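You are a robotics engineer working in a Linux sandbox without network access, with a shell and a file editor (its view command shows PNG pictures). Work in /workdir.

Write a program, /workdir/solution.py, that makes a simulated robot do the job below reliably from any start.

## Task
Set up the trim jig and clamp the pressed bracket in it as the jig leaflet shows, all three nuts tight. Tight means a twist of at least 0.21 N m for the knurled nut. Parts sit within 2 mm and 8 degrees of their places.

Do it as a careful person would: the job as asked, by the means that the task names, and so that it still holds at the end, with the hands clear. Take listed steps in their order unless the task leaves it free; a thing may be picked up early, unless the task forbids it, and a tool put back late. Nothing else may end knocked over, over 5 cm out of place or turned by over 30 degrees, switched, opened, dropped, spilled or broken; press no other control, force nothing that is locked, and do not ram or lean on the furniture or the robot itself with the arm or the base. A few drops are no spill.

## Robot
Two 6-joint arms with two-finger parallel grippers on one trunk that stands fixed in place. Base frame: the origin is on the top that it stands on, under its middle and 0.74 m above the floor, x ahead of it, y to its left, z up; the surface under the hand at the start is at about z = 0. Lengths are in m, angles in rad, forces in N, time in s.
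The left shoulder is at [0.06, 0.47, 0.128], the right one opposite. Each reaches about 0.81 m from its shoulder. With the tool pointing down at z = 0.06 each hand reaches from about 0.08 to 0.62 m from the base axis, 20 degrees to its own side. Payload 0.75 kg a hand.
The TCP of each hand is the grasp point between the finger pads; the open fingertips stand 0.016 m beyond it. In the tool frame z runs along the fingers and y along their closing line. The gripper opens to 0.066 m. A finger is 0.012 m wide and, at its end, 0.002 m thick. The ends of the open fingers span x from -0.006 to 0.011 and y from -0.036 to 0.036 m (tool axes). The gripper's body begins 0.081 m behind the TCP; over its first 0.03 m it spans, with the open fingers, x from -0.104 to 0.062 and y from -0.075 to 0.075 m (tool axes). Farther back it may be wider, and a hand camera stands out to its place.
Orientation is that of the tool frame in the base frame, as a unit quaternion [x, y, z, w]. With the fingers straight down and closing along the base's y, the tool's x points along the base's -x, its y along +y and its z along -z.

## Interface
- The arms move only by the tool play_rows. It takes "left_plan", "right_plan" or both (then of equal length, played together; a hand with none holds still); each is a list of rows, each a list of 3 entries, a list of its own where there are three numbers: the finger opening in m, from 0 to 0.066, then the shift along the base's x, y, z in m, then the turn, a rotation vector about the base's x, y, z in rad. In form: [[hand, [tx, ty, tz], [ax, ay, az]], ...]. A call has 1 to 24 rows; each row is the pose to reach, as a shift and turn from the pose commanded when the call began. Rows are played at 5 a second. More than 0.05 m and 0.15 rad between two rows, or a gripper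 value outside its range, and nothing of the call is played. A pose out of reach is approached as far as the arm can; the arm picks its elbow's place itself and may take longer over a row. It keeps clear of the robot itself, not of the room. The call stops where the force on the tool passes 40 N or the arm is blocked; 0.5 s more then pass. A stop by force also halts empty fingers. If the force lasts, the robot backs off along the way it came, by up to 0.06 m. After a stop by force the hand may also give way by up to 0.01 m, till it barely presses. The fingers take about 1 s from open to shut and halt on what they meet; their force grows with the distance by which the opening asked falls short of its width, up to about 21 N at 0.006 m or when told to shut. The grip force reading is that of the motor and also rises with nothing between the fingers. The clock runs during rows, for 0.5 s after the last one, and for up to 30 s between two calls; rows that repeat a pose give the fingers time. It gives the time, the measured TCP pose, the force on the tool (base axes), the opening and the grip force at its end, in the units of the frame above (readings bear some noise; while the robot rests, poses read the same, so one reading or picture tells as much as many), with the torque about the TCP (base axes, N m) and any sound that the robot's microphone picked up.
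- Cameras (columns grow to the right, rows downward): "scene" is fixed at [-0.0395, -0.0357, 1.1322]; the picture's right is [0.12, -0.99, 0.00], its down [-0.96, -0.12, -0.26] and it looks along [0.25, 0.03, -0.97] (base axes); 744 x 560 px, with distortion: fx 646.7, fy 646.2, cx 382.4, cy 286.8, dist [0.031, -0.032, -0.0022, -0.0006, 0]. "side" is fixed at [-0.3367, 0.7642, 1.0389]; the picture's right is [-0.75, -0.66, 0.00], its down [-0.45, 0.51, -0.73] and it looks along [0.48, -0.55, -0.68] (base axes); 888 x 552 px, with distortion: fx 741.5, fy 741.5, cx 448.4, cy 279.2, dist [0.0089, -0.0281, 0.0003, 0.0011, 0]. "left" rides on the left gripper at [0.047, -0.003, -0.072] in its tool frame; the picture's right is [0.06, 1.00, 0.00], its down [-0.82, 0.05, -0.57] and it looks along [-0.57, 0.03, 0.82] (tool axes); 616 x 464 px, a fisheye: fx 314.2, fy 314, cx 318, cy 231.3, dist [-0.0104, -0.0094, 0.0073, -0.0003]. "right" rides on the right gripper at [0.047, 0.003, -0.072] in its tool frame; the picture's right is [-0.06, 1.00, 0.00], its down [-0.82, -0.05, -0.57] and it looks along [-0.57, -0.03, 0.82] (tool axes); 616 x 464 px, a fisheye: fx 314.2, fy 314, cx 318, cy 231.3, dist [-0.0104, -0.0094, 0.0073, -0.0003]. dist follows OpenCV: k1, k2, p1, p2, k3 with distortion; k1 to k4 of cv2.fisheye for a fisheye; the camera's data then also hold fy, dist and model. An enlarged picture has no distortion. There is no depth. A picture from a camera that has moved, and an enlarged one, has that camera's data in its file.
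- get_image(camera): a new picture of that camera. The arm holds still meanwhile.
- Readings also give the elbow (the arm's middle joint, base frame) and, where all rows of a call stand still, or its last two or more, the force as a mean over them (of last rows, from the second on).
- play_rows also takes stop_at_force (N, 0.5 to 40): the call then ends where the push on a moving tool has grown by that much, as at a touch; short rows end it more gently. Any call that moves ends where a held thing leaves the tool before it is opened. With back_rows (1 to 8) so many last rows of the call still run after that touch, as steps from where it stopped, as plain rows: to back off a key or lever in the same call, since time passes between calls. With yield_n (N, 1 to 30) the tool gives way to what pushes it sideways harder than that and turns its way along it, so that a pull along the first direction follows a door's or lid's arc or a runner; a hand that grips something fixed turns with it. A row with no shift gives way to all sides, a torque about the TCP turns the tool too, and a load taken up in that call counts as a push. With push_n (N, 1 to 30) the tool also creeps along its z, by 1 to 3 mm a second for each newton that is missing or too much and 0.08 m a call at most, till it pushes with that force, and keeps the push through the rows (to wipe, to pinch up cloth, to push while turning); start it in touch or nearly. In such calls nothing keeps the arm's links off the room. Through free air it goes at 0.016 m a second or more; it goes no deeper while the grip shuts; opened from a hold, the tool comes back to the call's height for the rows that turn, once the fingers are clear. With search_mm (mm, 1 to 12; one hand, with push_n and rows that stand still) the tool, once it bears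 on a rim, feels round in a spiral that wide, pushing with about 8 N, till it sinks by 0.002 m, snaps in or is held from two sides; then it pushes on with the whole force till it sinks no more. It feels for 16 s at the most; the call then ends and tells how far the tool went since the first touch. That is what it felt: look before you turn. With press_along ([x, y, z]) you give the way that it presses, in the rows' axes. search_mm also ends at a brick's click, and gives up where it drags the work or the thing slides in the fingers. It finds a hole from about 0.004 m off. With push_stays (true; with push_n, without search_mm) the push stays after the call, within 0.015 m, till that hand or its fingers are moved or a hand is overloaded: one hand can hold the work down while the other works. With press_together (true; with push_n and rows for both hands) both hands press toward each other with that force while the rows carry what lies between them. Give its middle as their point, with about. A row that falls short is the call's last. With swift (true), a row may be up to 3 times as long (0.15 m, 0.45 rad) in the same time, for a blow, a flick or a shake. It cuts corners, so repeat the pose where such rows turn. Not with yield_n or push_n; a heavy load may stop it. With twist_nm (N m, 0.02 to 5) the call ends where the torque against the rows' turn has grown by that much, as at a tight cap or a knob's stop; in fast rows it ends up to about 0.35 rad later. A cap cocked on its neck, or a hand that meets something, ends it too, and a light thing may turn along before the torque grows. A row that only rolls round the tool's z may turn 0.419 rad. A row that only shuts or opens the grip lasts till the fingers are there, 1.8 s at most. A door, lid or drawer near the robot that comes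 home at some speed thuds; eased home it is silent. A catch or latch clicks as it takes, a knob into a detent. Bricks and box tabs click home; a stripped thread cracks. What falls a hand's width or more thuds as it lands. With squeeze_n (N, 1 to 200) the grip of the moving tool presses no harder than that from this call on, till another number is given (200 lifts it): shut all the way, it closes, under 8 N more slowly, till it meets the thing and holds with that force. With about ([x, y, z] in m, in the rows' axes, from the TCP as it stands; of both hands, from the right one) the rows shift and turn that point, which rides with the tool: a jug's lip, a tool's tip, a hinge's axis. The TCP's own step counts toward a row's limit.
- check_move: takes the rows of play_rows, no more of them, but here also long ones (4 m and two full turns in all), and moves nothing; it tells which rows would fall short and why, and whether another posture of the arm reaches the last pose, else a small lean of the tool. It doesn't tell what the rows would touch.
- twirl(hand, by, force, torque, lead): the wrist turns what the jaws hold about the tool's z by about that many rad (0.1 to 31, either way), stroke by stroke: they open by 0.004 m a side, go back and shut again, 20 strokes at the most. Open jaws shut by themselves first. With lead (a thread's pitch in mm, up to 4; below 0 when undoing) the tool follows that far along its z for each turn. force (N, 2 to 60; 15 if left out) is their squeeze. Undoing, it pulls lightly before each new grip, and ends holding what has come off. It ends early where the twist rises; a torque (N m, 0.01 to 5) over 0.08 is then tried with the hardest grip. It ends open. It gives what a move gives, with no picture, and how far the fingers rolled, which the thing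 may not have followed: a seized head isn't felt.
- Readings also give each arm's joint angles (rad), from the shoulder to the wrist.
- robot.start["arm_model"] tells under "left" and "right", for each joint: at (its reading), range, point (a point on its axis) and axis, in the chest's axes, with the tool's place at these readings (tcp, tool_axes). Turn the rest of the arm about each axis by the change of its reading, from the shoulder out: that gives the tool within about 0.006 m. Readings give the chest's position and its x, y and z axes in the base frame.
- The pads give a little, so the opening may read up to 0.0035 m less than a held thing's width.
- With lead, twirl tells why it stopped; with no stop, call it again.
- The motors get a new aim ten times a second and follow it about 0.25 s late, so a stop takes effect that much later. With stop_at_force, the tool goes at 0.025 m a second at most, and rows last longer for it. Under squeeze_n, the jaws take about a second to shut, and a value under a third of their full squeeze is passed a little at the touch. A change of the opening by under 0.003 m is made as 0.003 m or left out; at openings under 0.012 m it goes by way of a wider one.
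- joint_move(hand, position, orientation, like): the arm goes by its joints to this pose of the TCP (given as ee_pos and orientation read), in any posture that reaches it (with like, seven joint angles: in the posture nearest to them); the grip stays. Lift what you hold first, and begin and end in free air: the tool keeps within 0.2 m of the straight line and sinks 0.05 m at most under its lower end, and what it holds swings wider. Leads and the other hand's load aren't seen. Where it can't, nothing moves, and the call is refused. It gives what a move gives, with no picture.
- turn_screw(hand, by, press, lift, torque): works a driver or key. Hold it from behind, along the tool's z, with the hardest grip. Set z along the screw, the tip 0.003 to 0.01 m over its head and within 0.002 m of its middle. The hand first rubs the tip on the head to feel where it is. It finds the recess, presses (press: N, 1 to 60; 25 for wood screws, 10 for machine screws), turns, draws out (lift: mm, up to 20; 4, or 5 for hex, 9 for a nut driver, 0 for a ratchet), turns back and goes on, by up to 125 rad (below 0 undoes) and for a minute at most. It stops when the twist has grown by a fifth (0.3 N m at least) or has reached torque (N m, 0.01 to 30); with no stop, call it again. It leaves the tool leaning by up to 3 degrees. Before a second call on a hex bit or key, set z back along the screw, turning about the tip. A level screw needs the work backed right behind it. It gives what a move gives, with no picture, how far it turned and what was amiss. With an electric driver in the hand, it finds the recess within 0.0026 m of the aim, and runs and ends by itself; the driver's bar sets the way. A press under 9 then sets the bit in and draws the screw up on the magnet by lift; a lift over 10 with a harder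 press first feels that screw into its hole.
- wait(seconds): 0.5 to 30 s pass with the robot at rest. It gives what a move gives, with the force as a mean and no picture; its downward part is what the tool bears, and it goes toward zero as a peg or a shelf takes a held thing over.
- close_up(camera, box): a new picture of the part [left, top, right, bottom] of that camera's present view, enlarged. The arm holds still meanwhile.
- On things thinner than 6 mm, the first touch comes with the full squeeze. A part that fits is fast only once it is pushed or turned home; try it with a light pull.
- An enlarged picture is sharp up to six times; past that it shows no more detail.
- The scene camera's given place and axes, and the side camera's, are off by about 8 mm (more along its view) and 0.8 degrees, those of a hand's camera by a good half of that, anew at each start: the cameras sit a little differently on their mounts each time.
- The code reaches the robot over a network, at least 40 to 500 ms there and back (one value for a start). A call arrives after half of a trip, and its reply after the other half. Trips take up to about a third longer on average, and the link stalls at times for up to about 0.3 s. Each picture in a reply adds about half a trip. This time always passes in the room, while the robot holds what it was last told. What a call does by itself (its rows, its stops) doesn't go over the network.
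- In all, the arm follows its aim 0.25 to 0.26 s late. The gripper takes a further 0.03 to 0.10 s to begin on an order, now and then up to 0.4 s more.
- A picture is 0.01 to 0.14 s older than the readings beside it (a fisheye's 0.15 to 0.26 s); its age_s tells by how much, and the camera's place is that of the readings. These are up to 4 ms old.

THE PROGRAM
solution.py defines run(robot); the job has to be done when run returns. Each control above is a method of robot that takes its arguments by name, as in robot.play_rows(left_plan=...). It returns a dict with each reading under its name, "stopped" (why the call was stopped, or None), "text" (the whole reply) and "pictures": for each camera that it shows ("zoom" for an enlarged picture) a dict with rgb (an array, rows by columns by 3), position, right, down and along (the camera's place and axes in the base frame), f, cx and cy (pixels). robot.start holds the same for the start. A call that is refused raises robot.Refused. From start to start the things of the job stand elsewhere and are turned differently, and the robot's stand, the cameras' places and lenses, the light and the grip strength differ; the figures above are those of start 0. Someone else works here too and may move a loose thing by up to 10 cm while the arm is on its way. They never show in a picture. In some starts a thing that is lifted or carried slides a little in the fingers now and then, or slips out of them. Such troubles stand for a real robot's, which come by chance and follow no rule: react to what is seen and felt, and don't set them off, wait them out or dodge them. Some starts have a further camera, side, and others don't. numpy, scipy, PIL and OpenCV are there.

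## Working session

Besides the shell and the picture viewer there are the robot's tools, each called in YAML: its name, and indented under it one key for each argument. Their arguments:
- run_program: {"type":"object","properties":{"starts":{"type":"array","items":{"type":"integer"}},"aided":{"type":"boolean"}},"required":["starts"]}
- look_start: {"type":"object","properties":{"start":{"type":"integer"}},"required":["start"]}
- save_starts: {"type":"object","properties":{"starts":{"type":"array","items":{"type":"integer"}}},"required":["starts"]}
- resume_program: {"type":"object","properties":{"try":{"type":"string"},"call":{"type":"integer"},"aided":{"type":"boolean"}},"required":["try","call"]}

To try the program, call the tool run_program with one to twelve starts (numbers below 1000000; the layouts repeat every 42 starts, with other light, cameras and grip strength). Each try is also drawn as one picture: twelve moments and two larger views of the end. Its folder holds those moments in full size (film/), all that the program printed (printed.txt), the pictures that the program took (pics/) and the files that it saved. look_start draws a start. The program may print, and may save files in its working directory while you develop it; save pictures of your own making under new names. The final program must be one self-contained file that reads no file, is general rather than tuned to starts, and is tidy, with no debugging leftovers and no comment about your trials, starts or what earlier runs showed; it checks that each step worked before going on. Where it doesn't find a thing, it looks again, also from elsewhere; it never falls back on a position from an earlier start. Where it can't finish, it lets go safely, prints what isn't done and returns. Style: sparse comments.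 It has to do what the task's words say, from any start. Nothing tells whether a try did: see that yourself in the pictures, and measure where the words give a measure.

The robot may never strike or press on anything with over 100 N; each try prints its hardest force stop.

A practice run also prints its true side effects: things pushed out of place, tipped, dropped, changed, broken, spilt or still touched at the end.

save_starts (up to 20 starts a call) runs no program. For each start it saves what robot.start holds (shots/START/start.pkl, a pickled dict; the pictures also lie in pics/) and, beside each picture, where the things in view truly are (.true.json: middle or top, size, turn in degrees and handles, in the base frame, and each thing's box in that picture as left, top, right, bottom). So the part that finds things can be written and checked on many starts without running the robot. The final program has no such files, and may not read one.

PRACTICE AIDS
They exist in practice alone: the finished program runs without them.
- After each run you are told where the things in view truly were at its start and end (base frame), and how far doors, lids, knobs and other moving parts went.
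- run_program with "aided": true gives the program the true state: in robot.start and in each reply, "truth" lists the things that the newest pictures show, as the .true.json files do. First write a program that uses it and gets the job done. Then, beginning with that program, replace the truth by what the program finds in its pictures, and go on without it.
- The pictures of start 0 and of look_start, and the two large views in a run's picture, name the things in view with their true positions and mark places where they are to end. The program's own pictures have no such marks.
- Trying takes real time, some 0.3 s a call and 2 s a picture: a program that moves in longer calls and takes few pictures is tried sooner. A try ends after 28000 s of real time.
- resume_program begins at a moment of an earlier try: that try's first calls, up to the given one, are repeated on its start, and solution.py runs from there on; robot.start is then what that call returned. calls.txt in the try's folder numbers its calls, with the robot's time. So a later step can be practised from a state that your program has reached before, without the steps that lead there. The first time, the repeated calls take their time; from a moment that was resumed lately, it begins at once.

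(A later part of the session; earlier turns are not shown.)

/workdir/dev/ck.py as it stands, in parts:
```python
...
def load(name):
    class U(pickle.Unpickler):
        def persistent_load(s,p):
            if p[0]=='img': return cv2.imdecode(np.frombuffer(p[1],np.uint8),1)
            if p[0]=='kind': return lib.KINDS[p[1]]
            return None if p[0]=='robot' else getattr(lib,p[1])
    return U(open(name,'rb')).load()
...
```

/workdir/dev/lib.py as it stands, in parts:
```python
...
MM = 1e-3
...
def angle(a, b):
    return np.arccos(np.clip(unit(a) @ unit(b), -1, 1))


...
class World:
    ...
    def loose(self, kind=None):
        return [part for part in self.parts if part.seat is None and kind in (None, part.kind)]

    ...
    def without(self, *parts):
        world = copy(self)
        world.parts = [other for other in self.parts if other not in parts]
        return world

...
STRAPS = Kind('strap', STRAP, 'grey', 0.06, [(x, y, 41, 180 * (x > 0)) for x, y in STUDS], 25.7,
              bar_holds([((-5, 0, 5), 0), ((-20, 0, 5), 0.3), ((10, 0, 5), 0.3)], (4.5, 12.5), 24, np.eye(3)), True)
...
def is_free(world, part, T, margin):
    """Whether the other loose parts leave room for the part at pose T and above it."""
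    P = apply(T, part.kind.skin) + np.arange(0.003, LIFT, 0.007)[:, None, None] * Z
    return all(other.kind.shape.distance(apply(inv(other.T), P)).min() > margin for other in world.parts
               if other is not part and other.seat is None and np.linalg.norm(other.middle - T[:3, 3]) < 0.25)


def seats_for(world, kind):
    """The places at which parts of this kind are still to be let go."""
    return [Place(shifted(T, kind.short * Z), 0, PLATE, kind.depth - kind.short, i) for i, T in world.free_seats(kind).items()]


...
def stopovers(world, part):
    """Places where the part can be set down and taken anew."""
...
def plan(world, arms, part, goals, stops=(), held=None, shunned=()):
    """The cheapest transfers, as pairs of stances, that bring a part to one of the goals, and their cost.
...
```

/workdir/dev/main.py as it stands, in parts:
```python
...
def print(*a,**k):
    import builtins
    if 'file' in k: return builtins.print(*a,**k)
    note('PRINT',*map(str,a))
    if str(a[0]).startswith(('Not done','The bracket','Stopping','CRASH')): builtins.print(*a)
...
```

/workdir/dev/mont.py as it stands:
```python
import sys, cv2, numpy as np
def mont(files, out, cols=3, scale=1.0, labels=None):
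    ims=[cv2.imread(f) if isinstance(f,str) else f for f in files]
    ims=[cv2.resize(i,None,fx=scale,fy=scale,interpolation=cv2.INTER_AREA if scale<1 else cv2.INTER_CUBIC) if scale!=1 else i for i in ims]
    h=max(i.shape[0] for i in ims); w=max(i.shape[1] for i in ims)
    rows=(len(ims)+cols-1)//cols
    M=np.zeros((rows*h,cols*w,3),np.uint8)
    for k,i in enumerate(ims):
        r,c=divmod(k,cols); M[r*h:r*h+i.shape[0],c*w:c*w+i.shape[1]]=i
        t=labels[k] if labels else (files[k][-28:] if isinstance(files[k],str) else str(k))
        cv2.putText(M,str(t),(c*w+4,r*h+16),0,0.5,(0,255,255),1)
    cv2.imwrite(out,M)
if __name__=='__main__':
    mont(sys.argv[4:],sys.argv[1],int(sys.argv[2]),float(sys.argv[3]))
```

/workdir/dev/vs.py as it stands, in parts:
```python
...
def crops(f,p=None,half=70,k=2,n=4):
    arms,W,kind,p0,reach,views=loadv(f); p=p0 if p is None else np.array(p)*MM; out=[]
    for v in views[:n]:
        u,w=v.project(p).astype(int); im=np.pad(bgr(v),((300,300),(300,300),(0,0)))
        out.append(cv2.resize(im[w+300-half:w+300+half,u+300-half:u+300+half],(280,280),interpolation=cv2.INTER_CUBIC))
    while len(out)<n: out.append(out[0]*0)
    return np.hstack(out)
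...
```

```bash
cd /workdir && sed -n '/DROP strap/,$p' runs/041_start135/log.txt | grep -v "landed\|gripped\|held\|pushed\|relocate" | cut -c1-150 | head -50; ls runs/041_start135/*.pkl; cat dev/ck.py | head -60; cat dev/vs.py
```

```text
313 DROP strap 0.4 [ 371.13 -329.31  140.01] [  37.5  -225.    140.01]
315 PRINT Recovering: the strap is not where it should be.
315 TROUBLE the strap is not where it should be 
315 TEXT 
326 find strap 1.2 [ 368.43 -330.03   25.38] 33.08
326 -- washer r(301,-359,32 t0 o39) r(157,-73,17 t0 o39)
340 -- washer r(305,-313,32 t0 o39) r(134,8,17 t0 o39)
355 -- washer r(314,-406,32 t0 o39) r(134,-212,17 t0 o39)
367 -- nut r(283,-341,27 t0 o42) r(181,76,22 t0 o42)
381 -- nut r(220,-307,21 t15 o42) r(132,123,21 t15 o42)
394 PRINT Recovering: the nut is not where it should be.
394 TROUBLE the nut is not where it should be 
394 TEXT 
407 find nut 1.4 [130.5  125.26   8.59] 0.0
407 -- nut l(180,84,23 t0 o42) l(126,191,22 t0 o42)
421 -- washer l(157,-66,17 t0 o39) l(204,192,17 t0 o39)
434 -- washer r(133,-207,17 t0 o39) r(157,-73,17 t0 o39)
449 -- washer r(163,-65,17 t0 o39) r(134,-212,17 t0 o39)
468 -- washer r(128,-205,17 t0 o39) r(157,-73,17 t0 o39)
481 -- washer r(158,-69,17 t0 o39) r(134,-212,17 t0 o39)
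495 -- washer r(132,-203,17 t0 o39) r(157,-73,17 t0 o39)
507 -- washer r(164,-70,17 t0 o39) r(134,-212,17 t0 o39)
520 -- washer r(134,-211,17 t0 o39) r(157,-73,17 t0 o39)
533 -- washer r(165,-67,17 t0 o39) r(134,-212,17 t0 o39)
546 -- washer r(134,-207,17 t0 o39) r(157,-73,17 t0 o39)
560 -- washer r(162,-65,17 t0 o39) r(134,-212,17 t0 o39)
578 -- washer r(135,-208,17 t0 o39) r(157,-73,17 t0 o39)
592 -- washer r(156,-66,17 t0 o39) r(134,-212,17 t0 o39)
606 -- washer r(130,-205,17 t0 o39) r(157,-73,17 t0 o39)
618 -- washer r(157,-67,17 t0 o39) r(134,-212,17 t0 o39)
631 -- washer r(127,-206,17 t0 o39) r(157,-73,17 t0 o39)
645 -- washer r(163,-74,17 t0 o39) r(134,-212,17 t0 o39)
660 -- washer r(131,-213,17 t0 o39) r(157,-73,17 t0 o39)
673 -- washer r(157,-64,17 t0 o39) r(134,-212,17 t0 o39)
687 -- washer r(132,-204,17 t0 o39) r(157,-73,17 t0 o39)
701 -- washer r(163,-72,17 t0 o39) r(134,-212,17 t0 o39)
714 -- washer r(134,-207,17 t0 o39) r(157,-73,17 t0 o39)
728 -- washer r(157,-66,17 t0 o39) r(134,-212,17 t0 o39)
742 -- washer r(132,-206,17 t0 o39) r(157,-73,17 t0 o39)
756 -- washer r(165,-70,17 t0 o39) r(134,-212,17 t0 o39)
770 -- washer r(128,-206,17 t0 o39) r(157,-73,17 t0 o39)
783 -- washer r(158,-65,17 t0 o39) r(134,-212,17 t0 o39)
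795 -- washer r(126,-207,17 t0 o39) r(157,-73,17 t0 o39)
809 -- washer r(156,-67,17 t0 o39) r(134,-212,17 t0 o39)
823 -- washer r(135,-207,17 t0 o39) r(157,-73,17 t0 o39)
836 -- washer r(165,-68,17 t0 o39) r(134,-212,17 t0 o39)
853 -- washer r(129,-205,17 t0 o39) r(157,-73,17 t0 o39)
865 -- washer r(163,-63,17 t0 o39) r(134,-212,17 t0 o39)
883 -- washer r(127,-212,17 t0 o39) r(157,-73,17 t0 o39)
897 -- washer r(164,-70,17 t0 o39) r(134,-212,17 t0 o39)
runs/041_start135/ck.pkl
runs/041_start135/t315.pkl
runs/041_start135/t394.pkl
runs/041_start135/t85.pkl
runs/041_start135/v326.pkl
runs/041_start135/v407.pkl
runs/041_start135/v95.pkl
runs/041_start135/w0.pkl
from lib import *
import lib, pickle
np.set_printoptions(precision=2,suppress=True,linewidth=170)
def load(name):
    class U(pickle.Unpickler):
        def persistent_load(s,p):
            if p[0]=='img': return cv2.imdecode(np.frombuffer(p[1],np.uint8),1)
            if p[0]=='kind': return lib.KINDS[p[1]]
            return None if p[0]=='robot' else getattr(lib,p[1])
    return U(open(name,'rb')).load()
def bgr(v): return np.ascontiguousarray(v.rgb[:,:,::-1])
def planimg(v,z,low,high,cell,grid=0.05,gain=1):
    im,ok=plan_view(v,v.rgb,low,high,z,cell); im=np.ascontiguousarray(np.clip(im[::-1,::-1,::-1]*float(gain),0,255).astype(np.uint8)); H,W=im.shape[:2]
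    for x in np.arange(np.ceil(low[0]/grid),high[0]/grid)*grid:
        r=int(round(H-1-(x-low[0])/cell)); im[r,::4]=(0,255,255); cv2.putText(im,'%.0f'%(x*1e3),(0,r-2),0,0.35,(0,255,255))
    for y in np.arange(np.ceil(low[1]/grid),high[1]/grid)*grid:
        c=int(round(W-1-(y-low[1])/cell)); im[::4,c]=(0,255,255); cv2.putText(im,'%.0f'%(y*1e3),(c+2,10),0,0.35,(0,255,255))
    return im
import json,glob
def from_pic(f,arm,width=0.066):
    d=json.load(open(f[:-4]+'.json')); d['rgb']=np.ascontiguousarray(cv2.imread(f)[:,:,::-1])
    if arm: arm.width=width
    return View(d,arm)
def draw(v,items,others=(),k=1.0,crop=None,im=None):
    im=bgr(v) if im is None else im
    if k!=1: im=cv2.resize(im,None,fx=k,fy=k,interpolation=cv2.INTER_CUBIC)
    for shape,T in items:
        p=Probes(v,shape,T,0.001,others)
        if not p.count: continue
        for uv,n,s in zip(p.uv,p.normal,p.support(T)):
            c=((uv+0.5)*k-0.5)*16; t=n[::-1]*(1,-1)*24
            cv2.line(im,tuple((c-t).astype(int)),tuple((c+t).astype(int)),(0,255,0) if s>0.3 else (255,0,255),1,cv2.LINE_AA,4)
    if crop is not None:
        u=(v.project(crop[0])*k).astype(int); h=crop[1]; im=np.pad(im,((h,h),(h,h),(0,0))); u=np.clip(u,0,np.array(im.shape[1::-1])-2*h); im=im[u[1]:u[1]+2*h,u[0]:u[0]+2*h].copy()
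    return im
from mont import mont
def frame_plan(v,T,z,low,high,cell,grid=10):
    xs,ys=(np.arange(a,b,cell) for a,b in zip(low,high))
    P=np.stack(np.broadcast_arrays(xs[None],ys[::-1,None],z),-1)*1e-3
    im=np.ascontiguousarray(sample(v.rgb,v.project(apply(T,P)))[:,:,::-1]); H,W=im.shape[:2]
    for x in np.arange(np.ceil(low[0]/grid),high[0]/grid)*grid:
        c=min(int(round((x-low[0])/cell)),W-1); im[::4,c]=(0,255,255); cv2.putText(im,'%.0f'%x,(c+2,H-3),0,0.35,(0,255,255))
    for y in np.arange(np.ceil(low[1]/grid),high[1]/grid)*grid:
        r=max(H-1-int(round((y-low[1])/cell)),0); im[r,::4]=(0,255,255); cv2.putText(im,'%.0f'%y,(2,r-2),0,0.35,(0,255,255))
    return im
def zooms(run):
    """call number -> zoom picture file"""
    calls=[int(l.split()[0]) for l in open(run+'/calls.txt') if 'close_up' in l]
    fs=sorted(glob.glob(run+'/pics/*zoom.png'),key=lambda f:int(f.split('/')[-1].split('_')[0]))
    assert len(fs)==len(calls),(len(fs),len(calls))
    return dict(zip(calls,fs))
def save_state(name,o):
    class P(pickle.Pickler):
        def persistent_id(s,o):
            if type(o).__name__=="Kind" : return ("kind",o.name)
            if isinstance(o,Shape): return ("cls",[k for k,x in vars(lib).items() if x is o][0])
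    with open(name,'wb') as f: P(f,4).dump(o)
def desc(s): 
    return '%s(%.0f,%.0f,%.0f t%.0f o%.0f)'%(s.arm.name[0],*s.tool[:3,3]/MM,np.degrees(angle(s.tool[:3,2],-Z)),s.opening/MM)
from ck import *
def loadv(f):
    arms,W,kind,p,reach,vs=load(f); views=[]
    for d in vs:
        v=View.__new__(View); v.__dict__.update(d); v.cache={}; views.append(v)
    return arms,W,kind,p,reach,views
def crops(f,p=None,half=70,k=2,n=4):
    arms,W,kind,p0,reach,views=loadv(f); p=p0 if p is None else np.array(p)*MM; out=[]
    for v in views[:n]:
        u,w=v.project(p).astype(int); im=np.pad(bgr(v),((300,300),(300,300),(0,0)))
        out.append(cv2.resize(im[w+300-half:w+300+half,u+300-half:u+300+half],(280,280),interpolation=cv2.INTER_CUBIC))
    while len(out)<n: out.append(out[0]*0)
    return np.hstack(out)
if __name__=='__main__':
    cv2.imwrite('/tmp/m.png',np.vstack([crops('../runs/040_start128/v941.pkl',(320,-130,30),130),crops('../runs/040_start130/v1054.pkl',(300,-110,30),130),crops('../runs/040_start130/v1032.pkl',(390,-75,26),70),crops('../runs/040_start132/v555.pkl',(301,112,14),90)]))
```

```bash
cd /workdir && cat src/45_find.py; sed -n 100,165p src/15_shapes.py
```

```text
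# ---------------------------------------------------------------- finding things

PATCH_CELL = 1.5 * MM


def level_grid(low, high, z, cell):
    xs, ys = (np.arange(a, b, cell) for a, b in zip(low, high))
    return np.stack(np.broadcast_arrays(xs[:, None], ys[None], z), -1)


def pooled(views, P, values):
    """The mean over the views of values(view, pixels) at a grid of points; near, steep views count most."""
    total, weights = 0, np.full(P.shape[:2], 0.05, np.float32)
    for view in views:
        d = P - view.eye
        distance = np.linalg.norm(d, axis=2)
        near = distance < 0.5
        if not near.any():
            continue
        uv = view.project(P).astype(np.float32)
        weight = sample(free_pixels(view), uv) * view.inside(uv) * ramp(distance, 0.5, 0.3) * d[..., 2] ** 2 / distance ** 2
        weight = weight.astype(np.float32)
        total, weights = total + values(view, uv) * weight[..., None], weights + weight
    return total / weights[..., None], weights


def peaks(score, floor, apart):
    """Index pairs of the local maxima above a floor, best first."""
    found = np.argwhere((score >= grey_dilation(score, (apart, apart))) & (score > floor))
    return found[np.argsort(-score[tuple(found.T)])]


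def coloured_spots(views, world, colours, low, high):
    """For each colour, the places at which most views see it."""
    cell, levels = 4 * MM, np.array([11, 19, 27, 35, 43, 53, 64, 76]) * MM
    votes = []
    for z in levels:
        P = level_grid(low, high, z, cell)
        vote, weight = pooled(views, P, lambda view, uv: np.dstack([sample(colour_map(view, c), uv) for c in colours]))
        vote[(world.gaps(P) < 6 * MM) | (weight < 0.5)] = -1
        votes.append(np.atleast_3d(cv2.GaussianBlur(vote, (0, 0), 1.0)))
    votes = np.array(votes)
    return {colour: [np.r_[low + cell * ij, levels[votes[:, ij[0], ij[1], k].argmax()]]
                     for ij in peaks(votes[..., k].max(0), -0.25, 5)[:12]] for k, colour in enumerate(colours)}


def nearest_views(views, p, count, things=()):
    """The views that see the place best."""
    around = p + np.vstack([np.eye(3), -np.eye(3)[:2]]) * 0.012
    worth = [np.sqrt(view.scale(p)) * visible(view, around, things).mean() ** 2
             if view.inside(view.project(p), 8) and np.linalg.norm(p - view.eye) < 0.5 else 0 for view in views]
    return [views[i] for i in np.argsort(worth)[::-1][:count] if worth[i] > 0.3 * max(worth)]


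@cache
def silhouette(kind, degrees):
    """The kind's silhouette when its axis leans by that much from the line of sight, toward the columns."""
    half = int(kind.shape.radius * 1.2 / PATCH_CELL) + 1
    uv = ((kind.body - kind.centre) @ spin(1, np.radians(degrees)).T)[:, :2] / PATCH_CELL + half
    fine = np.zeros((3 * (2 * half + 1),) * 2, np.uint8)
    fine[tuple(np.round(uv[:, ::-1] * 3 + 1).astype(int).T)] = 1
    fine = cv2.morphologyEx(fine, cv2.MORPH_CLOSE, disc(5))
    return cv2.resize(fine.astype(np.float32), (2 * half + 1,) * 2, interpolation=cv2.INTER_AREA)


def directions():
    rings = [(0, 1), (15, 6), (30, 12), (45, 18), (60, 20), (75, 24), (90, 24), (108, 20), (126, 16), (145, 10), (180, 1)]
    return np.array([spin(2, 2 * np.pi * k / n) @ spin(1, np.radians(tilt)) @ Z for tilt, n in rings for k in range(n)])


def silhouette_poses(kind, p, views, things):
    """For each direction of a round part's axis, its best pose near p and the share of its colour found there."""
    size, slack = silhouette(kind, 0).shape[0], 12
    line = (np.arange(size + 2 * slack) - size // 2 - slack) * PATCH_CELL
    shifts = np.stack(np.meshgrid(*[np.arange(-5, 6) * 2 * MM] * 3), -1).reshape(-1, 3)
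    axes = directions()
    scores, areas = np.zeros((len(axes), len(shifts))), np.zeros(len(axes))
    for view in views:
        R = frame_along(p - view.eye)
        P = p + line[None, :, None] * R[:, 0] + line[:, None, None] * R[:, 1]
        before = P[::3, ::3] - R[:, 2] * 0.008
        seen = (visible(view, before.reshape(-1, 3), things) | (before[..., 2].ravel() < 0)).reshape(before.shape[:2])
        seen = cv2.resize(seen.astype(np.float32), P.shape[:2])
        patch = sample(colour_map(view, kind.colour), view.project(P))
        patch = np.where(patch > 0, patch, patch * (0.3 + 0.7 * seen)) * view.inside(view.project(P))
        places = (shifts @ R[:, :2] / PATCH_CELL + slack)[None]
        windows = sliding_window_view(patch.astype(np.float32), (size, size)).reshape(-1, size * size)
        masks = np.array([cv2.warpAffine(silhouette(kind, int(np.round(np.degrees(np.arccos(np.clip(z, -1, 1))) / 6) * 6)),
                                         cv2.getRotationMatrix2D((size // 2,) * 2, -np.degrees(np.arctan2(y, x)), 1),
                                         (size, size)).ravel() for x, y, z in axes @ R])
        scores += [sample(match.reshape(2 * slack + 1, -1), places)[0] for match in masks @ windows.T]
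        areas += masks.sum(1)
    R = np.array([frame_along(axis) for axis in axes])
    return pose(p + shifts[scores.argmax(1)] - R @ kind.centre, R), scores.max(1) / len(views), scores.max(1) / areas


def edge_field(views, low, high, z, cell):
    """Strength and direction (as a doubled angle) of the edges that the views agree on at the level z."""
    def doubled(view, uv):
        image = sample(view.smooth(), uv)
        gx, gy = (cv2.Sobel(image, cv2.CV_32F, *order, scale=0.25) for order in ((0, 1), (1, 0)))
        power = (gx * gx + gy * gy).sum(2) + 0.01
        return np.dstack([(gy * gy - gx * gx).sum(2) / power, -2 * (gx * gy).sum(2) / power])

    return cv2.GaussianBlur(pooled(views, level_grid(low, high, z, cell), doubled)[0].astype(np.float32), (0, 0), 0.8)


def level_poses(shape, views, low, high, z, yaws, count, cell=2 * MM):
    """The likeliest poses of a shape that lies level on the height z, by the edges that show from above."""
    edges = shape.edges(Z)
    edges = edges[(np.abs(edges[:, 5]) < 0.1) & (edges[:, 2] > 2 * MM)]
    edges = edges[shape.distance(edges[:, None, :3] + np.arange(1, 30, 2)[:, None] * MM * Z).min(1) > -0.2 * MM]
    groups = np.round(edges[:, 2] / (8 * MM))
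    layers = [edges[groups == g] for g in np.unique(groups)]
    fields = [edge_field(views, low, high, z + layer[:, 2].mean(), cell) for layer in layers]
    half = int(np.linalg.norm(edges[:, :2], axis=1).max() / cell) + 2
    scores = np.zeros((len(yaws),) + fields[0].shape[:2], np.float32)
    for score, yaw in zip(scores, yaws):
        for layer, field in zip(layers, fields):
            x, y, _, dx, dy, _ = moved(flat(0, 0, yaw), layer).T
            for k, part in enumerate((dx * dx - dy * dy, 2 * dx * dy)):
                kernel = np.zeros((2 * half + 1,) * 2, np.float32)
                np.add.at(kernel, (np.round(x / cell).astype(int) + half, np.round(y / cell).astype(int) + half), part)
                score += cv2.filter2D(field[..., k], -1, kernel / len(edges), borderType=cv2.BORDER_CONSTANT)
    return [flat(*(low + cell * ij), yaws[scores[:, ij[0], ij[1]].argmax()], z)
            for ij in peaks(scores.max(0), 0.05, 7)[:count]]


def best_fit(shape, guesses, views, doubt, things=()):
    """The best of the fits from several guesses, and its support."""
    fits = [fit(shape, T, nearest_views(views, apply(T, shape.middle), 6), doubt, things) for T in guesses]
    return max(fits, key=lambda f: f[1], default=(None, 0.0))


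def levelled(kind, T, world):
    """The pose with the part exactly upright or lying on its support, if it nearly is."""
    tilt = np.degrees(angle(T[:3, 2], Z))
    lying = kind.round and kind is not WASHERS and abs(tilt - 90) < 7
    if not (lying or min(tilt, 180 - tilt) < (9 if kind.colour != 'grey' else 2)):
        return T
    R = frame_along(T[:3, 2] * ((1, 1, 0) if lying else Z), T[:3, 0])
    level = pose(apply(T, kind.centre) - R @ kind.centre, R)
    P = apply(level, kind.skin)
    rises = np.arange(-5, 5, 0.25) * MM
    gaps = world.gaps(P + rises[:, None, None] * Z)
    beside = gaps[-1] < 2 * MM
    free = gaps[:, ~beside].min(1, initial=1) > 0
    if free[0] or not free[-1]:
        return T
    borne = P[~beside & (gaps[free.argmax()] < 0.8 * MM)]
    if kind.round and not lying and np.hypot(*(borne.mean(0) - apply(level, kind.centre))[:2]) > 6 * MM:
        return T
    return shifted(level, (rises[free.argmax()] - 0.1 * MM) * Z)


def astray(kind, T, world):
    """By how much the part would float or sink in."""
    return max(abs(world.gaps(apply(T, kind.skin)).min()) - 1.5 * MM, 0)


def recognise(kinds, p, views, world):
    """Which of the round kinds lies at p and how: (merit, kind, pose). A merit over 1 is a sure find."""
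    things = world.things()
    views = nearest_views(views, p, 7, things)
    if len(views) < 2:
        return 0.0, None, None
    trials = {kind: silhouette_poses(kind, p, views, things) for kind in kinds}
    most = max(evidence.max() for _, evidence, _ in trials.values())
    found = [(0.0, None, None)]
    for kind, (poses, evidence, share) in trials.items():
        gap = np.array([world.gaps(apply(T, kind.skin)).min() for T in poses])
        promise = evidence / max(most, 1e-9) - 20 * np.maximum(np.abs(gap) - 3 * MM, 0)
        promise[[0, -1]] += 0.1, 0.1 * (kind in (RESTS, NUTS))
        chosen = []
        for i in np.argsort(-promise):
            if promise[i] < max(promise.max() - 0.15, 0.6) or share[i] < 0.15 or len(chosen) == 5:
                break
            if any(angle(poses[i, :3, 2], poses[j, :3, 2]) < 0.6 for j in chosen):
                continue
            chosen.append(i)
            lean = 0.03 if i in (0, len(poses) - 1) else 0.2
            T, found_edges = fit(kind.shape, poses[i], views[:5], [2 * MM] * 3 + [lean] * 3, things)
            T = levelled(kind, T, world)
            found.append((found_edges + 0.5 * evidence[i] / most + 0.3 * min(share[i], 0.7) - 40 * astray(kind, T, world)
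                          + 0.04 * (T[2, 2] > 0.9999), kind, T))
            if i == 0 and found[-1][0] > 1.25:
                break
    return max(found, key=lambda f: f[0])


def find_round_parts(kinds, views, world, low, high):
    """Pegs and nuts, as (merit, kind, pose)."""
    colours = sorted({kind.colour for kind in kinds})
    found = []
    for colour, spots in coloured_spots(views, world, colours, low, high).items():
        alike = [kind for kind in ORDER if kind.colour == colour]
        for p in spots:
            if not any(kind.shape.distance(apply(inv(T), p[None]))[0] < 4 * MM for merit, kind, T in found if merit > 1):
                found += [f for f in [recognise(alike, p, views, world)] if f[1]]
    return found


def find_leaflet(views, near):
    """The leaflet's pose and its support: first by its foot, then by its sides."""
    guesses = [near @ flat(x * MM, 0, yaw) for x in range(-35, 26, 10) for yaw in (-0.04, 0.04)]
    foot, _ = max((fit(LEAFLET_FOOT, T, views, [4 * MM] + [1e-4] * 4 + [0.03]) for T in guesses), key=lambda f: f[1])
    slid = max((foot @ at(0, y) for y in range(-110, 111, 2)), key=lambda T: support(LEAFLET_RIM, T, views))
    return fit(LEAFLET_RIM, slid, views, [2 * MM, 2 * MM, 1e-4, 1e-4, 1e-4, 0.01])


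def find_fixtures(views, world):
    """Adds the leaflet, the rack, and the tray with its parts."""
    plate, sliding = world.plate, [2 * MM, 2 * MM, 1e-4, 1e-4, 1e-4, 0.02]
    yaws = yaw_of(plate) + np.radians(np.arange(-30, 31, 3))
    T, found_edges = find_leaflet(views, world.fixtures[LEAFLET_RANGE])
    if found_edges > 0.45:
        world.fixtures[LEAFLET] = T
        del world.fixtures[LEAFLET_RANGE]
    for shape, corners in ((RACK, ((-0.2, 0.13), (0.2, 0.45))), (FULL_TRAY, ((-0.25, -0.58), (0.3, -0.1)))):
        T, found_edges = best_fit(shape, level_poses(shape, views, *(plate[:2, 3] + corners), 0, yaws, 2), views, sliding)
        if found_edges > 0.3:
            world.fixtures[TRAY if shape is FULL_TRAY else shape] = T
    if TRAY in world.fixtures:
        world.parts += [Part(STRAPS if shape is STRAP else WASHERS, world.fixtures[TRAY] @ T) for shape, T in TRAY_PLACES]


def slanted(kind, level, world):
    """Up to two poses near a level one in which the part is tilted so that it lies lower on what is there."""
    middle = apply(level, kind.centre)
    turns = [turn(tilt * spin(2, a) @ level[:3, 0]) for tilt in (0.08, 0.16, 0.25, 0.35, 0.5, 0.7) for a in np.arange(8) * np.pi / 4]
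    poses = pose(middle, np.array([np.eye(3)] + turns)) @ pose(-middle) @ level
    rises = np.arange(10, -10.1, -2) * MM
    P = np.array([apply(T, kind.skin[::len(kind.skin) // 150 + 1]) for T in poses])
    gaps = np.array([world.gaps(P + rise * Z).min(1) for rise in rises])
    free = np.logical_and.accumulate(gaps > -0.5 * MM).sum(0)
    heights = np.where((free > 0) & (free < len(rises)), rises[free - 1] - gaps[free - 1, np.arange(len(poses))], np.inf)
    return [shifted(poses[i], heights[i] * Z) for i in np.argsort(heights)[:2] if i and heights[i] < heights[0]]


def discount(shape, T, views, things, known):
    """What to take off a fit's support where little of the shape shows, or its edges are those of known things."""
    borrowed, count = 0.0, 1e-3
    for view in nearest_views(views, apply(T, shape.middle), 6):
        if view not in known:
            known[view] = [p for p in (Probes(view, *thing, MM, things) for thing in things) if p.count]
        probes = Probes(view, shape, T, MM, things)
        if probes.count:
            shared = np.zeros(probes.count, bool)
            for other in known[view]:
                d = probes.uv[:, None] - other.uv
                shared |= ((np.abs((d * other.normal).sum(2)) < 1.5) & (np.linalg.norm(d, axis=2) < 6 * MM * other.scale)
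                           & (np.abs(probes.normal @ other.normal.T) > 0.96)).any(1)
            borrowed, count = borrowed + np.maximum(probes.support(T) - 0.3, 0)[shared].sum(), count + probes.count
    return borrowed / count + max(0.3 * np.sqrt(len(shape.edges(Z)) / count) - 0.2, 0)


def find_flat_parts(kind, views, world, low, high, aslant):
    """Brackets, straps or washers that lie level, or else aslant, on something, as (merit, kind, pose)."""
    shape, things, found = kind.shape, world.things(), []
    yaws = np.radians([0] if kind.round else np.arange(0, 180, 2.5) if kind is BRACKETS else np.arange(0, 360, 6))
    for z in np.array([0, 9, 19, 28, 38, 50] if kind is BRACKETS else [0, 4, 9, 15, 19, 26, 34, 41, 51, 59, 67]) * MM:
        levels = level_poses(shape, views, low, high, z, yaws, 20)
        for level in [T for T in levels if np.mean(world.gaps(apply(T, kind.body[::37])) < 0) < 0.3][:4]:
            guesses = [(level, 3 * MM)] * int(abs(world.gaps(apply(level, kind.skin)).min()) < 5 * MM)
            if aslant:
                guesses += [(T, 5 * MM) for T in slanted(kind, level, world)]
            for T, play in guesses:
                T, found_edges = best_fit(shape, [T], views, [2 * MM] * 3 + [play / shape.radius] * 3, things)
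                T = levelled(kind, right_way_round(T, views) if kind is BRACKETS else T, world)
                found.append((0.7 + found_edges - 40 * astray(kind, T, world), kind, T))
    known = {}
    return [(merit - discount(shape, T, views, things, known), kind, T) for merit, kind, T in found if merit > 0.85]


def find_parts(kinds, views, world, low=-np.inf, high=np.inf, aslant=True):
    """Parts of these kinds that the world does not know yet, as (merit, kind, pose), best first."""
    low, high = np.maximum(low, world.table[0]), np.minimum(high, world.table[1])
    coloured = [kind for kind in kinds if kind.colour != 'grey']
    found = find_round_parts(coloured, views, world, low, high) if coloured else []
    found += [f for kind in kinds if kind not in coloured for f in find_flat_parts(kind, views, world, low, high, aslant)]
    return sorted(found, key=lambda f: -f[0])


def right_way_round(T, views):
    """The bracket's pose, turned by half a turn if its pin holes are seen on the other flange."""
    near = [view for view in views if view.scale(T[:3, 3]) > 700]
    turned = T @ flat(0, 0, np.pi)
    return turned if support(PIN_HOLES, turned, near) > support(PIN_HOLES, T, near) + 0.15 else T
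    def __init__(self, solids, marks=(), marks_only=False):
        self.solids = [s if isinstance(s, tuple) else (s, np.eye(4)) for s in solids]
        self.outlined = [] if marks_only else self.solids
        self.marks = np.vstack([np.zeros((0, 6)), *marks])
        corners = np.vstack([apply(T, np.array(np.meshgrid(*solid.box.T)).reshape(3, -1).T)
                             for solid, T in self.solids])
        self.box = np.array([corners.min(0), corners.max(0)])
        self.middle, self.radius = self.box.mean(0), np.linalg.norm(self.box[1] - self.box[0]) / 2

    def distance(self, P, far=0.025):
        """Signed distance, cut off at far."""
        gap = np.full(P.shape[:-1], far)
        for solid, T in self.solids:
            Q = apply(inv(T), P)
            near = ((Q > solid.box[0] - far) & (Q < solid.box[1] + far)).all(-1)
            if near.any():
                gap[near] = np.minimum(gap[near], solid.distance(Q[near]))
        return gap

    def edges(self, eye):
        return np.vstack([self.marks] + [moved(T, solid.edges(apply(inv(T), eye))) for solid, T in self.outlined])


def at(x, y, z=0.0):
    return pose(np.array([x, y, z]) * MM)


SPIGOT = [(4.4, 0), (5.9, 1.5), (5.9, 12)]
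REST = Shape([Turned(SPIGOT + [(11, 12), (11, 31), (10, 32)])])
PIN = Shape([Turned(SPIGOT + [(11, 12), (11, 32), (4.4, 32), (4.4, 37.4), (1.2, 46)])])
HEEL = Shape([Turned(SPIGOT + [(11, 12), (11, 34.8), (3, 34.8), (3, 38.6), (1.8, 40)])])
GUIDE = Shape([Turned(SPIGOT + [(10.35, 12), (10.35, 60), (5.3, 72)])])
NUT = Shape([Turned([(9, 0), (9, 6), (14, 6), (14, 17)])], [circle(0, 0, z, 4.2) for z in (0, 17)])
WASHER = Shape([Turned([(12, 0), (12, 4)])], [circle(0, 0, z, 5.2) for z in (0, 4)])
STRAP = Shape([Slab([(-42, -12), (22, -12), (38, -6), (38, 6), (22, 12), (-42, 12)], 0.5, 9.5, 3)],
              [circle(x, 0, z, r) for x, r in ((0, 5.35), (-32, 4.7)) for z in (0, 10)])
HAT = [(-46, 0), (46, 0), (46, 3), (20, 3), (18.5, 29.2), (-18.5, 29.2), (-20, 3), (-46, 3)]
PIN_HOLES = Shape([(Slab(HAT, -116, 116, 7), pose(R=spin(0, np.pi / 2)))], [circle(32, y, 3.1, 4.9) for y in (-96, 96)], True)
BRACKET = Shape(PIN_HOLES.solids, [PIN_HOLES.marks] + [circle(0, y, 29.3, 7.5) for y in (-70, 0, 70)])
STUD = Turned([(3.2, 18), (3.2, 30), (3.9, 31), (3.9, 65.5), (2.6, 66.7)])
BOLT = Turned([(7, 18), (7, 23)])

PLATE_TOP = 18 * MM
HOLES = [(x, y) for x in (-96, -32, 32, 96) for y in (-96, -48, 0, 48, 96)] + [(0, 128), (0, -128)]
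STUDS = [(64, 0), (-64, 96), (-64, -96)]
PLATE_HOLES = np.array([(x, y, 18) for x, y in HOLES]) * MM
PLATE = Shape([Slab(oblong(115, 150), 0, 18, 12, [(x, y, 6.3) for x, y in HOLES])] + [(STUD, at(*s)) for s in STUDS]
              + [(BOLT, at(*b)) for b in oblong(102, 138)], [circle(x, y, 18, 6.3, 16) for x, y in HOLES])

RACK_HOLES = [(x, y) for x in (-81, -27, 27, 81) for y in (-54, 0, 54)]
RACK = Shape([Slab(oblong(106, 78), 0, 19, 10, [(x, y, 6.5) for x, y in RACK_HOLES])],
             [circle(x, y, 19, 6.5, 16) for x, y in RACK_HOLES])
PEDESTAL, SPIKE = Turned([(8, 4), (8, 15), (3.3, 15), (3.3, 19)]), Turned([(8, 4), (8, 14), (3.3, 14), (3.3, 22)])
RAIL = Slab(oblong(4, 58), 4, 15, 8)
TRAY = Shape([Slab(oblong(105, 65), 0, 4, 6), (RAIL, at(35, 0)), (RAIL, at(75, 0))]
             + [(solid, at(x, y)) for solid, x in ((PEDESTAL, -27), (SPIKE, -83)) for y in (-46, 0, 46)])
TRAY_PLACES = [(shape, at(x, y, 15)) for shape, x in ((STRAP, 57), (WASHER, -27)) for y in (-46, 0, 46)]
FULL_TRAY = Shape(TRAY.solids + [(shape.solids[0][0], T) for shape, T in TRAY_PLACES])
LEAFLET, LEAFLET_RANGE = (Shape([(Slab([(x, 2), (x + 142, 262), (185, 2)], -y, y), pose(R=spin(0, np.pi / 2)))])
                          for x, y in ((0, 211), (-30, 300)))
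LEAFLET_FOOT = Shape(LEAFLET.solids, [stroke((0, -140, 2), (0, 140, 2), 10)], True)
LEAFLET_RIM = Shape(LEAFLET.solids, [stroke((0, y, 2), (142, y, 262), 10) for y in (-211, 211)] + [LEAFLET_FOOT.marks], True)
MAST = Shape([Turned([(50, 0), (50, 115)]), (Turned([(32, 0), (32, 500)]), pose((-0.004, 0, 0.09), spin(1, -0.33)))])
SHOULDER = Shape([Turned([(108, 0), (108, 14), (78, 14), (78, 80), (62, 80), (62, 160)]),
                  (Slab(oblong(70, 55), 0, 65, 50), at(-140, 0))])
SHOULDER_GUARD = Shape([(Slab(oblong(153, 99), 0, 77, 50), at(-49, 0)), Turned([(68, 0), (68, 165)])])
```

```bash
cd /workdir/dev && cat > t8.py <<'EOF'
from vs import *
cv2.imwrite('/tmp/m.png',crops('../runs/041_start135/v326.pkl',(375,-340,25),110))
arms,W=load('../runs/041_start135/ck.pkl')
for p in W.loose(): print(p.kind.name,(p.middle/MM).round(),round(np.degrees(angle(p.T[:3,2],Z))))
goals=seats_for(W,STRAPS)
for p in W.loose(STRAPS):
    print(p.middle/MM, is_free(W,p,p.T,-1.5*MM), plan(W,arms,p,goals,stopovers(W,p))[0])
    for o in W.loose(STRAPS):
        if o is not p:
            c=W.without(o); print('   without',o.middle/MM,plan(c,arms,p,goals,stopovers(c,p))[0])
EOF
python3 t8.py
```

```text
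strap [ 387. -352.   20.] 0
strap [ 382. -307.   20.] 0
washer [161. -69.   2.] 0
washer [200. 190.   2.] 0
washer [130.  11.   2.] 0
nut [ 186. -446.    8.] 0
nut [131. 191.   9.] 0
strap [ 368. -330.   25.] 33
nut [130. 125.   9.] 0
[ 386.62 -352.32   20.31] True inf
   without [ 382.11 -306.54   20.31] inf
   without [ 368.43 -330.03   25.38] 1.0151318788069248
[ 382.11 -306.54   20.31] False inf
   without [ 386.62 -352.32   20.31] inf
   without [ 368.43 -330.03   25.38] 1.015131878806924
[ 368.43 -330.03   25.38] True inf
   without [ 386.62 -352.32   20.31] 2.465562126609621
   without [ 382.11 -306.54   20.31] inf
```

View /tmp/m.png

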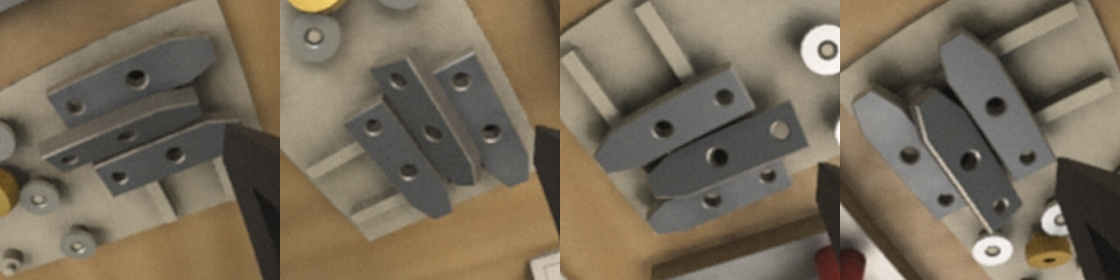

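```bash
cd /workdir && grep -n -B3 -A6 "dragged" runs/04*/log.txt | cut -c1-170 | head -50; grep -n "FINGER =" -A4 src/*.py
```

```text
runs/040_start128/log.txt-248-503 pushed [ 1.06 -0.39 -1.74  0.08 -2.73  3.58]
runs/040_start128/log.txt-249-506 relocate 0.87 [ 0.12 -0.45  0.33] 0.31
runs/040_start128/log.txt-250-508 relocate 0.36 [-2.02  0.45  1.18] 11.56
runs/040_start128/log.txt:251:511 dragged [-0.83  0.14 -0.29  2.13 -1.44 -1.67] [-27.72  11.48   0.  ]
runs/040_start128/log.txt-252-511 PRINT Recovering: the strap is not where it should be.
runs/040_start128/log.txt-253-511 TROUBLE the strap is not where it should be 
runs/040_start128/log.txt-254-511 TEXT 
runs/040_start128/log.txt-255-522 find strap 1.45 [372.7   31.18  18.02] 0.0
runs/040_start128/log.txt-256-522 PRINT Recovering: the strap is not where it should be.
runs/040_start128/log.txt-257-522 TROUBLE the strap is not where it should be 
--
runs/040_start130/log.txt-556-1227 relocate 0.78 [0.34 0.6  0.33] 0.25
runs/040_start130/log.txt-557-1227 snug 1.0 55.61
runs/040_start130/log.txt-558-1229 relocate 0.77 [0.96 0.4  1.08] 0.03
runs/040_start130/log.txt:559:1232 dragged [-0.09  0.81 -2.18 -6.88 -1.97  2.2 ] [ 31.82 -31.82   0.  ]
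runs/040_start130/log.txt-560-1232 PRINT Recovering: the nut is not where it should be.
runs/040_start130/log.txt-561-1232 TROUBLE the nut is not where it should be 
runs/040_start130/log.txt-562-1232 TEXT 
runs/040_start130/log.txt-563-1243 find nut 1.25 [391.8  -75.8   26.53] 0.0
runs/040_start130/log.txt-564-1352 relocate 0.77 [ 0.99 -0.27  0.99] 0.03
runs/040_start130/log.txt:565:1356 dragged [-0.17  0.7  -0.66 -0.45  5.42  2.06] [ 31.82 -31.82   0.  ]
runs/040_start130/log.txt-566-1356 PRINT Recovering: the nut is not where it should be.
runs/040_start130/log.txt-567-1356 TROUBLE the nut is not where it should be 
runs/040_start130/log.txt-568-1356 TEXT 
runs/040_start130/log.txt-569-1367 find nut 1.27 [392.65 -76.51  26.6 ] 0.0
runs/040_start130/log.txt-570-1473 find nut 0.85 [ 277.01 -125.06   30.8 ] 69.23
runs/040_start130/log.txt-571-1482 find nut 0.87 [ 275.02 -124.4    29.36] 54.3
runs/040_start130/log.txt-572-1482 find nut 0.87 [ 275.02 -124.4    29.36] 54.3
runs/040_start130/log.txt-573-1485 relocate 0.8 [0.52 0.01 1.12] 0.01
runs/040_start130/log.txt:574:1488 dragged [-1.59 -0.28 -3.93 -0.85  8.94  3.03] [ 31.82 -31.82   0.  ]
runs/040_start130/log.txt-575-1488 PRINT Recovering: the nut is not where it should be.
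runs/040_start130/log.txt-576-1488 TROUBLE the nut is not where it should be 
runs/040_start130/log.txt-577-1488 TEXT 
runs/040_start130/log.txt-578-1499 find nut 1.26 [393.89 -77.06  26.61] 0.0
runs/040_start130/log.txt-579-1607 relocate 0.77 [ 0.11 -0.02  0.97] 0.02
runs/040_start130/log.txt:580:1611 dragged [ 0.56  0.89 -0.27  1.08  4.1   4.01] [ 11.48 -27.72   0.  ]
runs/040_start130/log.txt-581-1611 PRINT Recovering: the nut is not where it should be.
runs/040_start130/log.txt-582-1611 TROUBLE the nut is not where it should be 
runs/040_start130/log.txt-583-1611 TEXT 
runs/040_start130/log.txt-584-1622 find nut 1.31 [394.89 -79.38  26.43] 0.0
runs/040_start130/log.txt-585-1730 relocate 0.76 [0.19 0.08 1.34] 0.04
runs/040_start130/log.txt:586:1733 dragged [ 0.28  0.49 -1.97  2.39  5.2   0.34] [ 21.21 -21.21   0.  ]
runs/040_start130/log.txt-587-1733 PRINT Recovering: the nut is not where it should be.
runs/040_start130/log.txt-588-1733 TROUBLE the nut is not where it should be 
runs/040_start130/log.txt-589-1733 TEXT 
runs/040_start130/log.txt-590-1744 find nut 1.32 [395.59 -80.    26.46] 0.0
runs/040_start130/log.txt-591-1850 find nut 0.87 [ 277.16 -125.14   30.33] 71.2
runs/040_start130/log.txt-592-1859 find nut 0.86 [ 275.3  -124.51   28.93] 53.55
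runs/040_start130/log.txt-593-1859 find nut 0.86 [ 275.3  -124.51   28.93] 53.55
runs/040_start130/log.txt-594-1861 relocate 0.77 [0.15 0.43 1.27] 0.03
src/25_fit.py:3:FINGER = np.array([(-85, -30, 33, 6, 28), (-45, -25, 29, 6, 28), (-20, -16, 18, 2.5, 17),
src/25_fit.py-4-                   (0, -6, 13, 0, 7.5), (16, 0, 9.5, 0, 2.2)]) * MM
src/25_fit.py-5-
src/25_fit.py-6-
src/25_fit.py-7-def in_fingers(P, width, margin):
```

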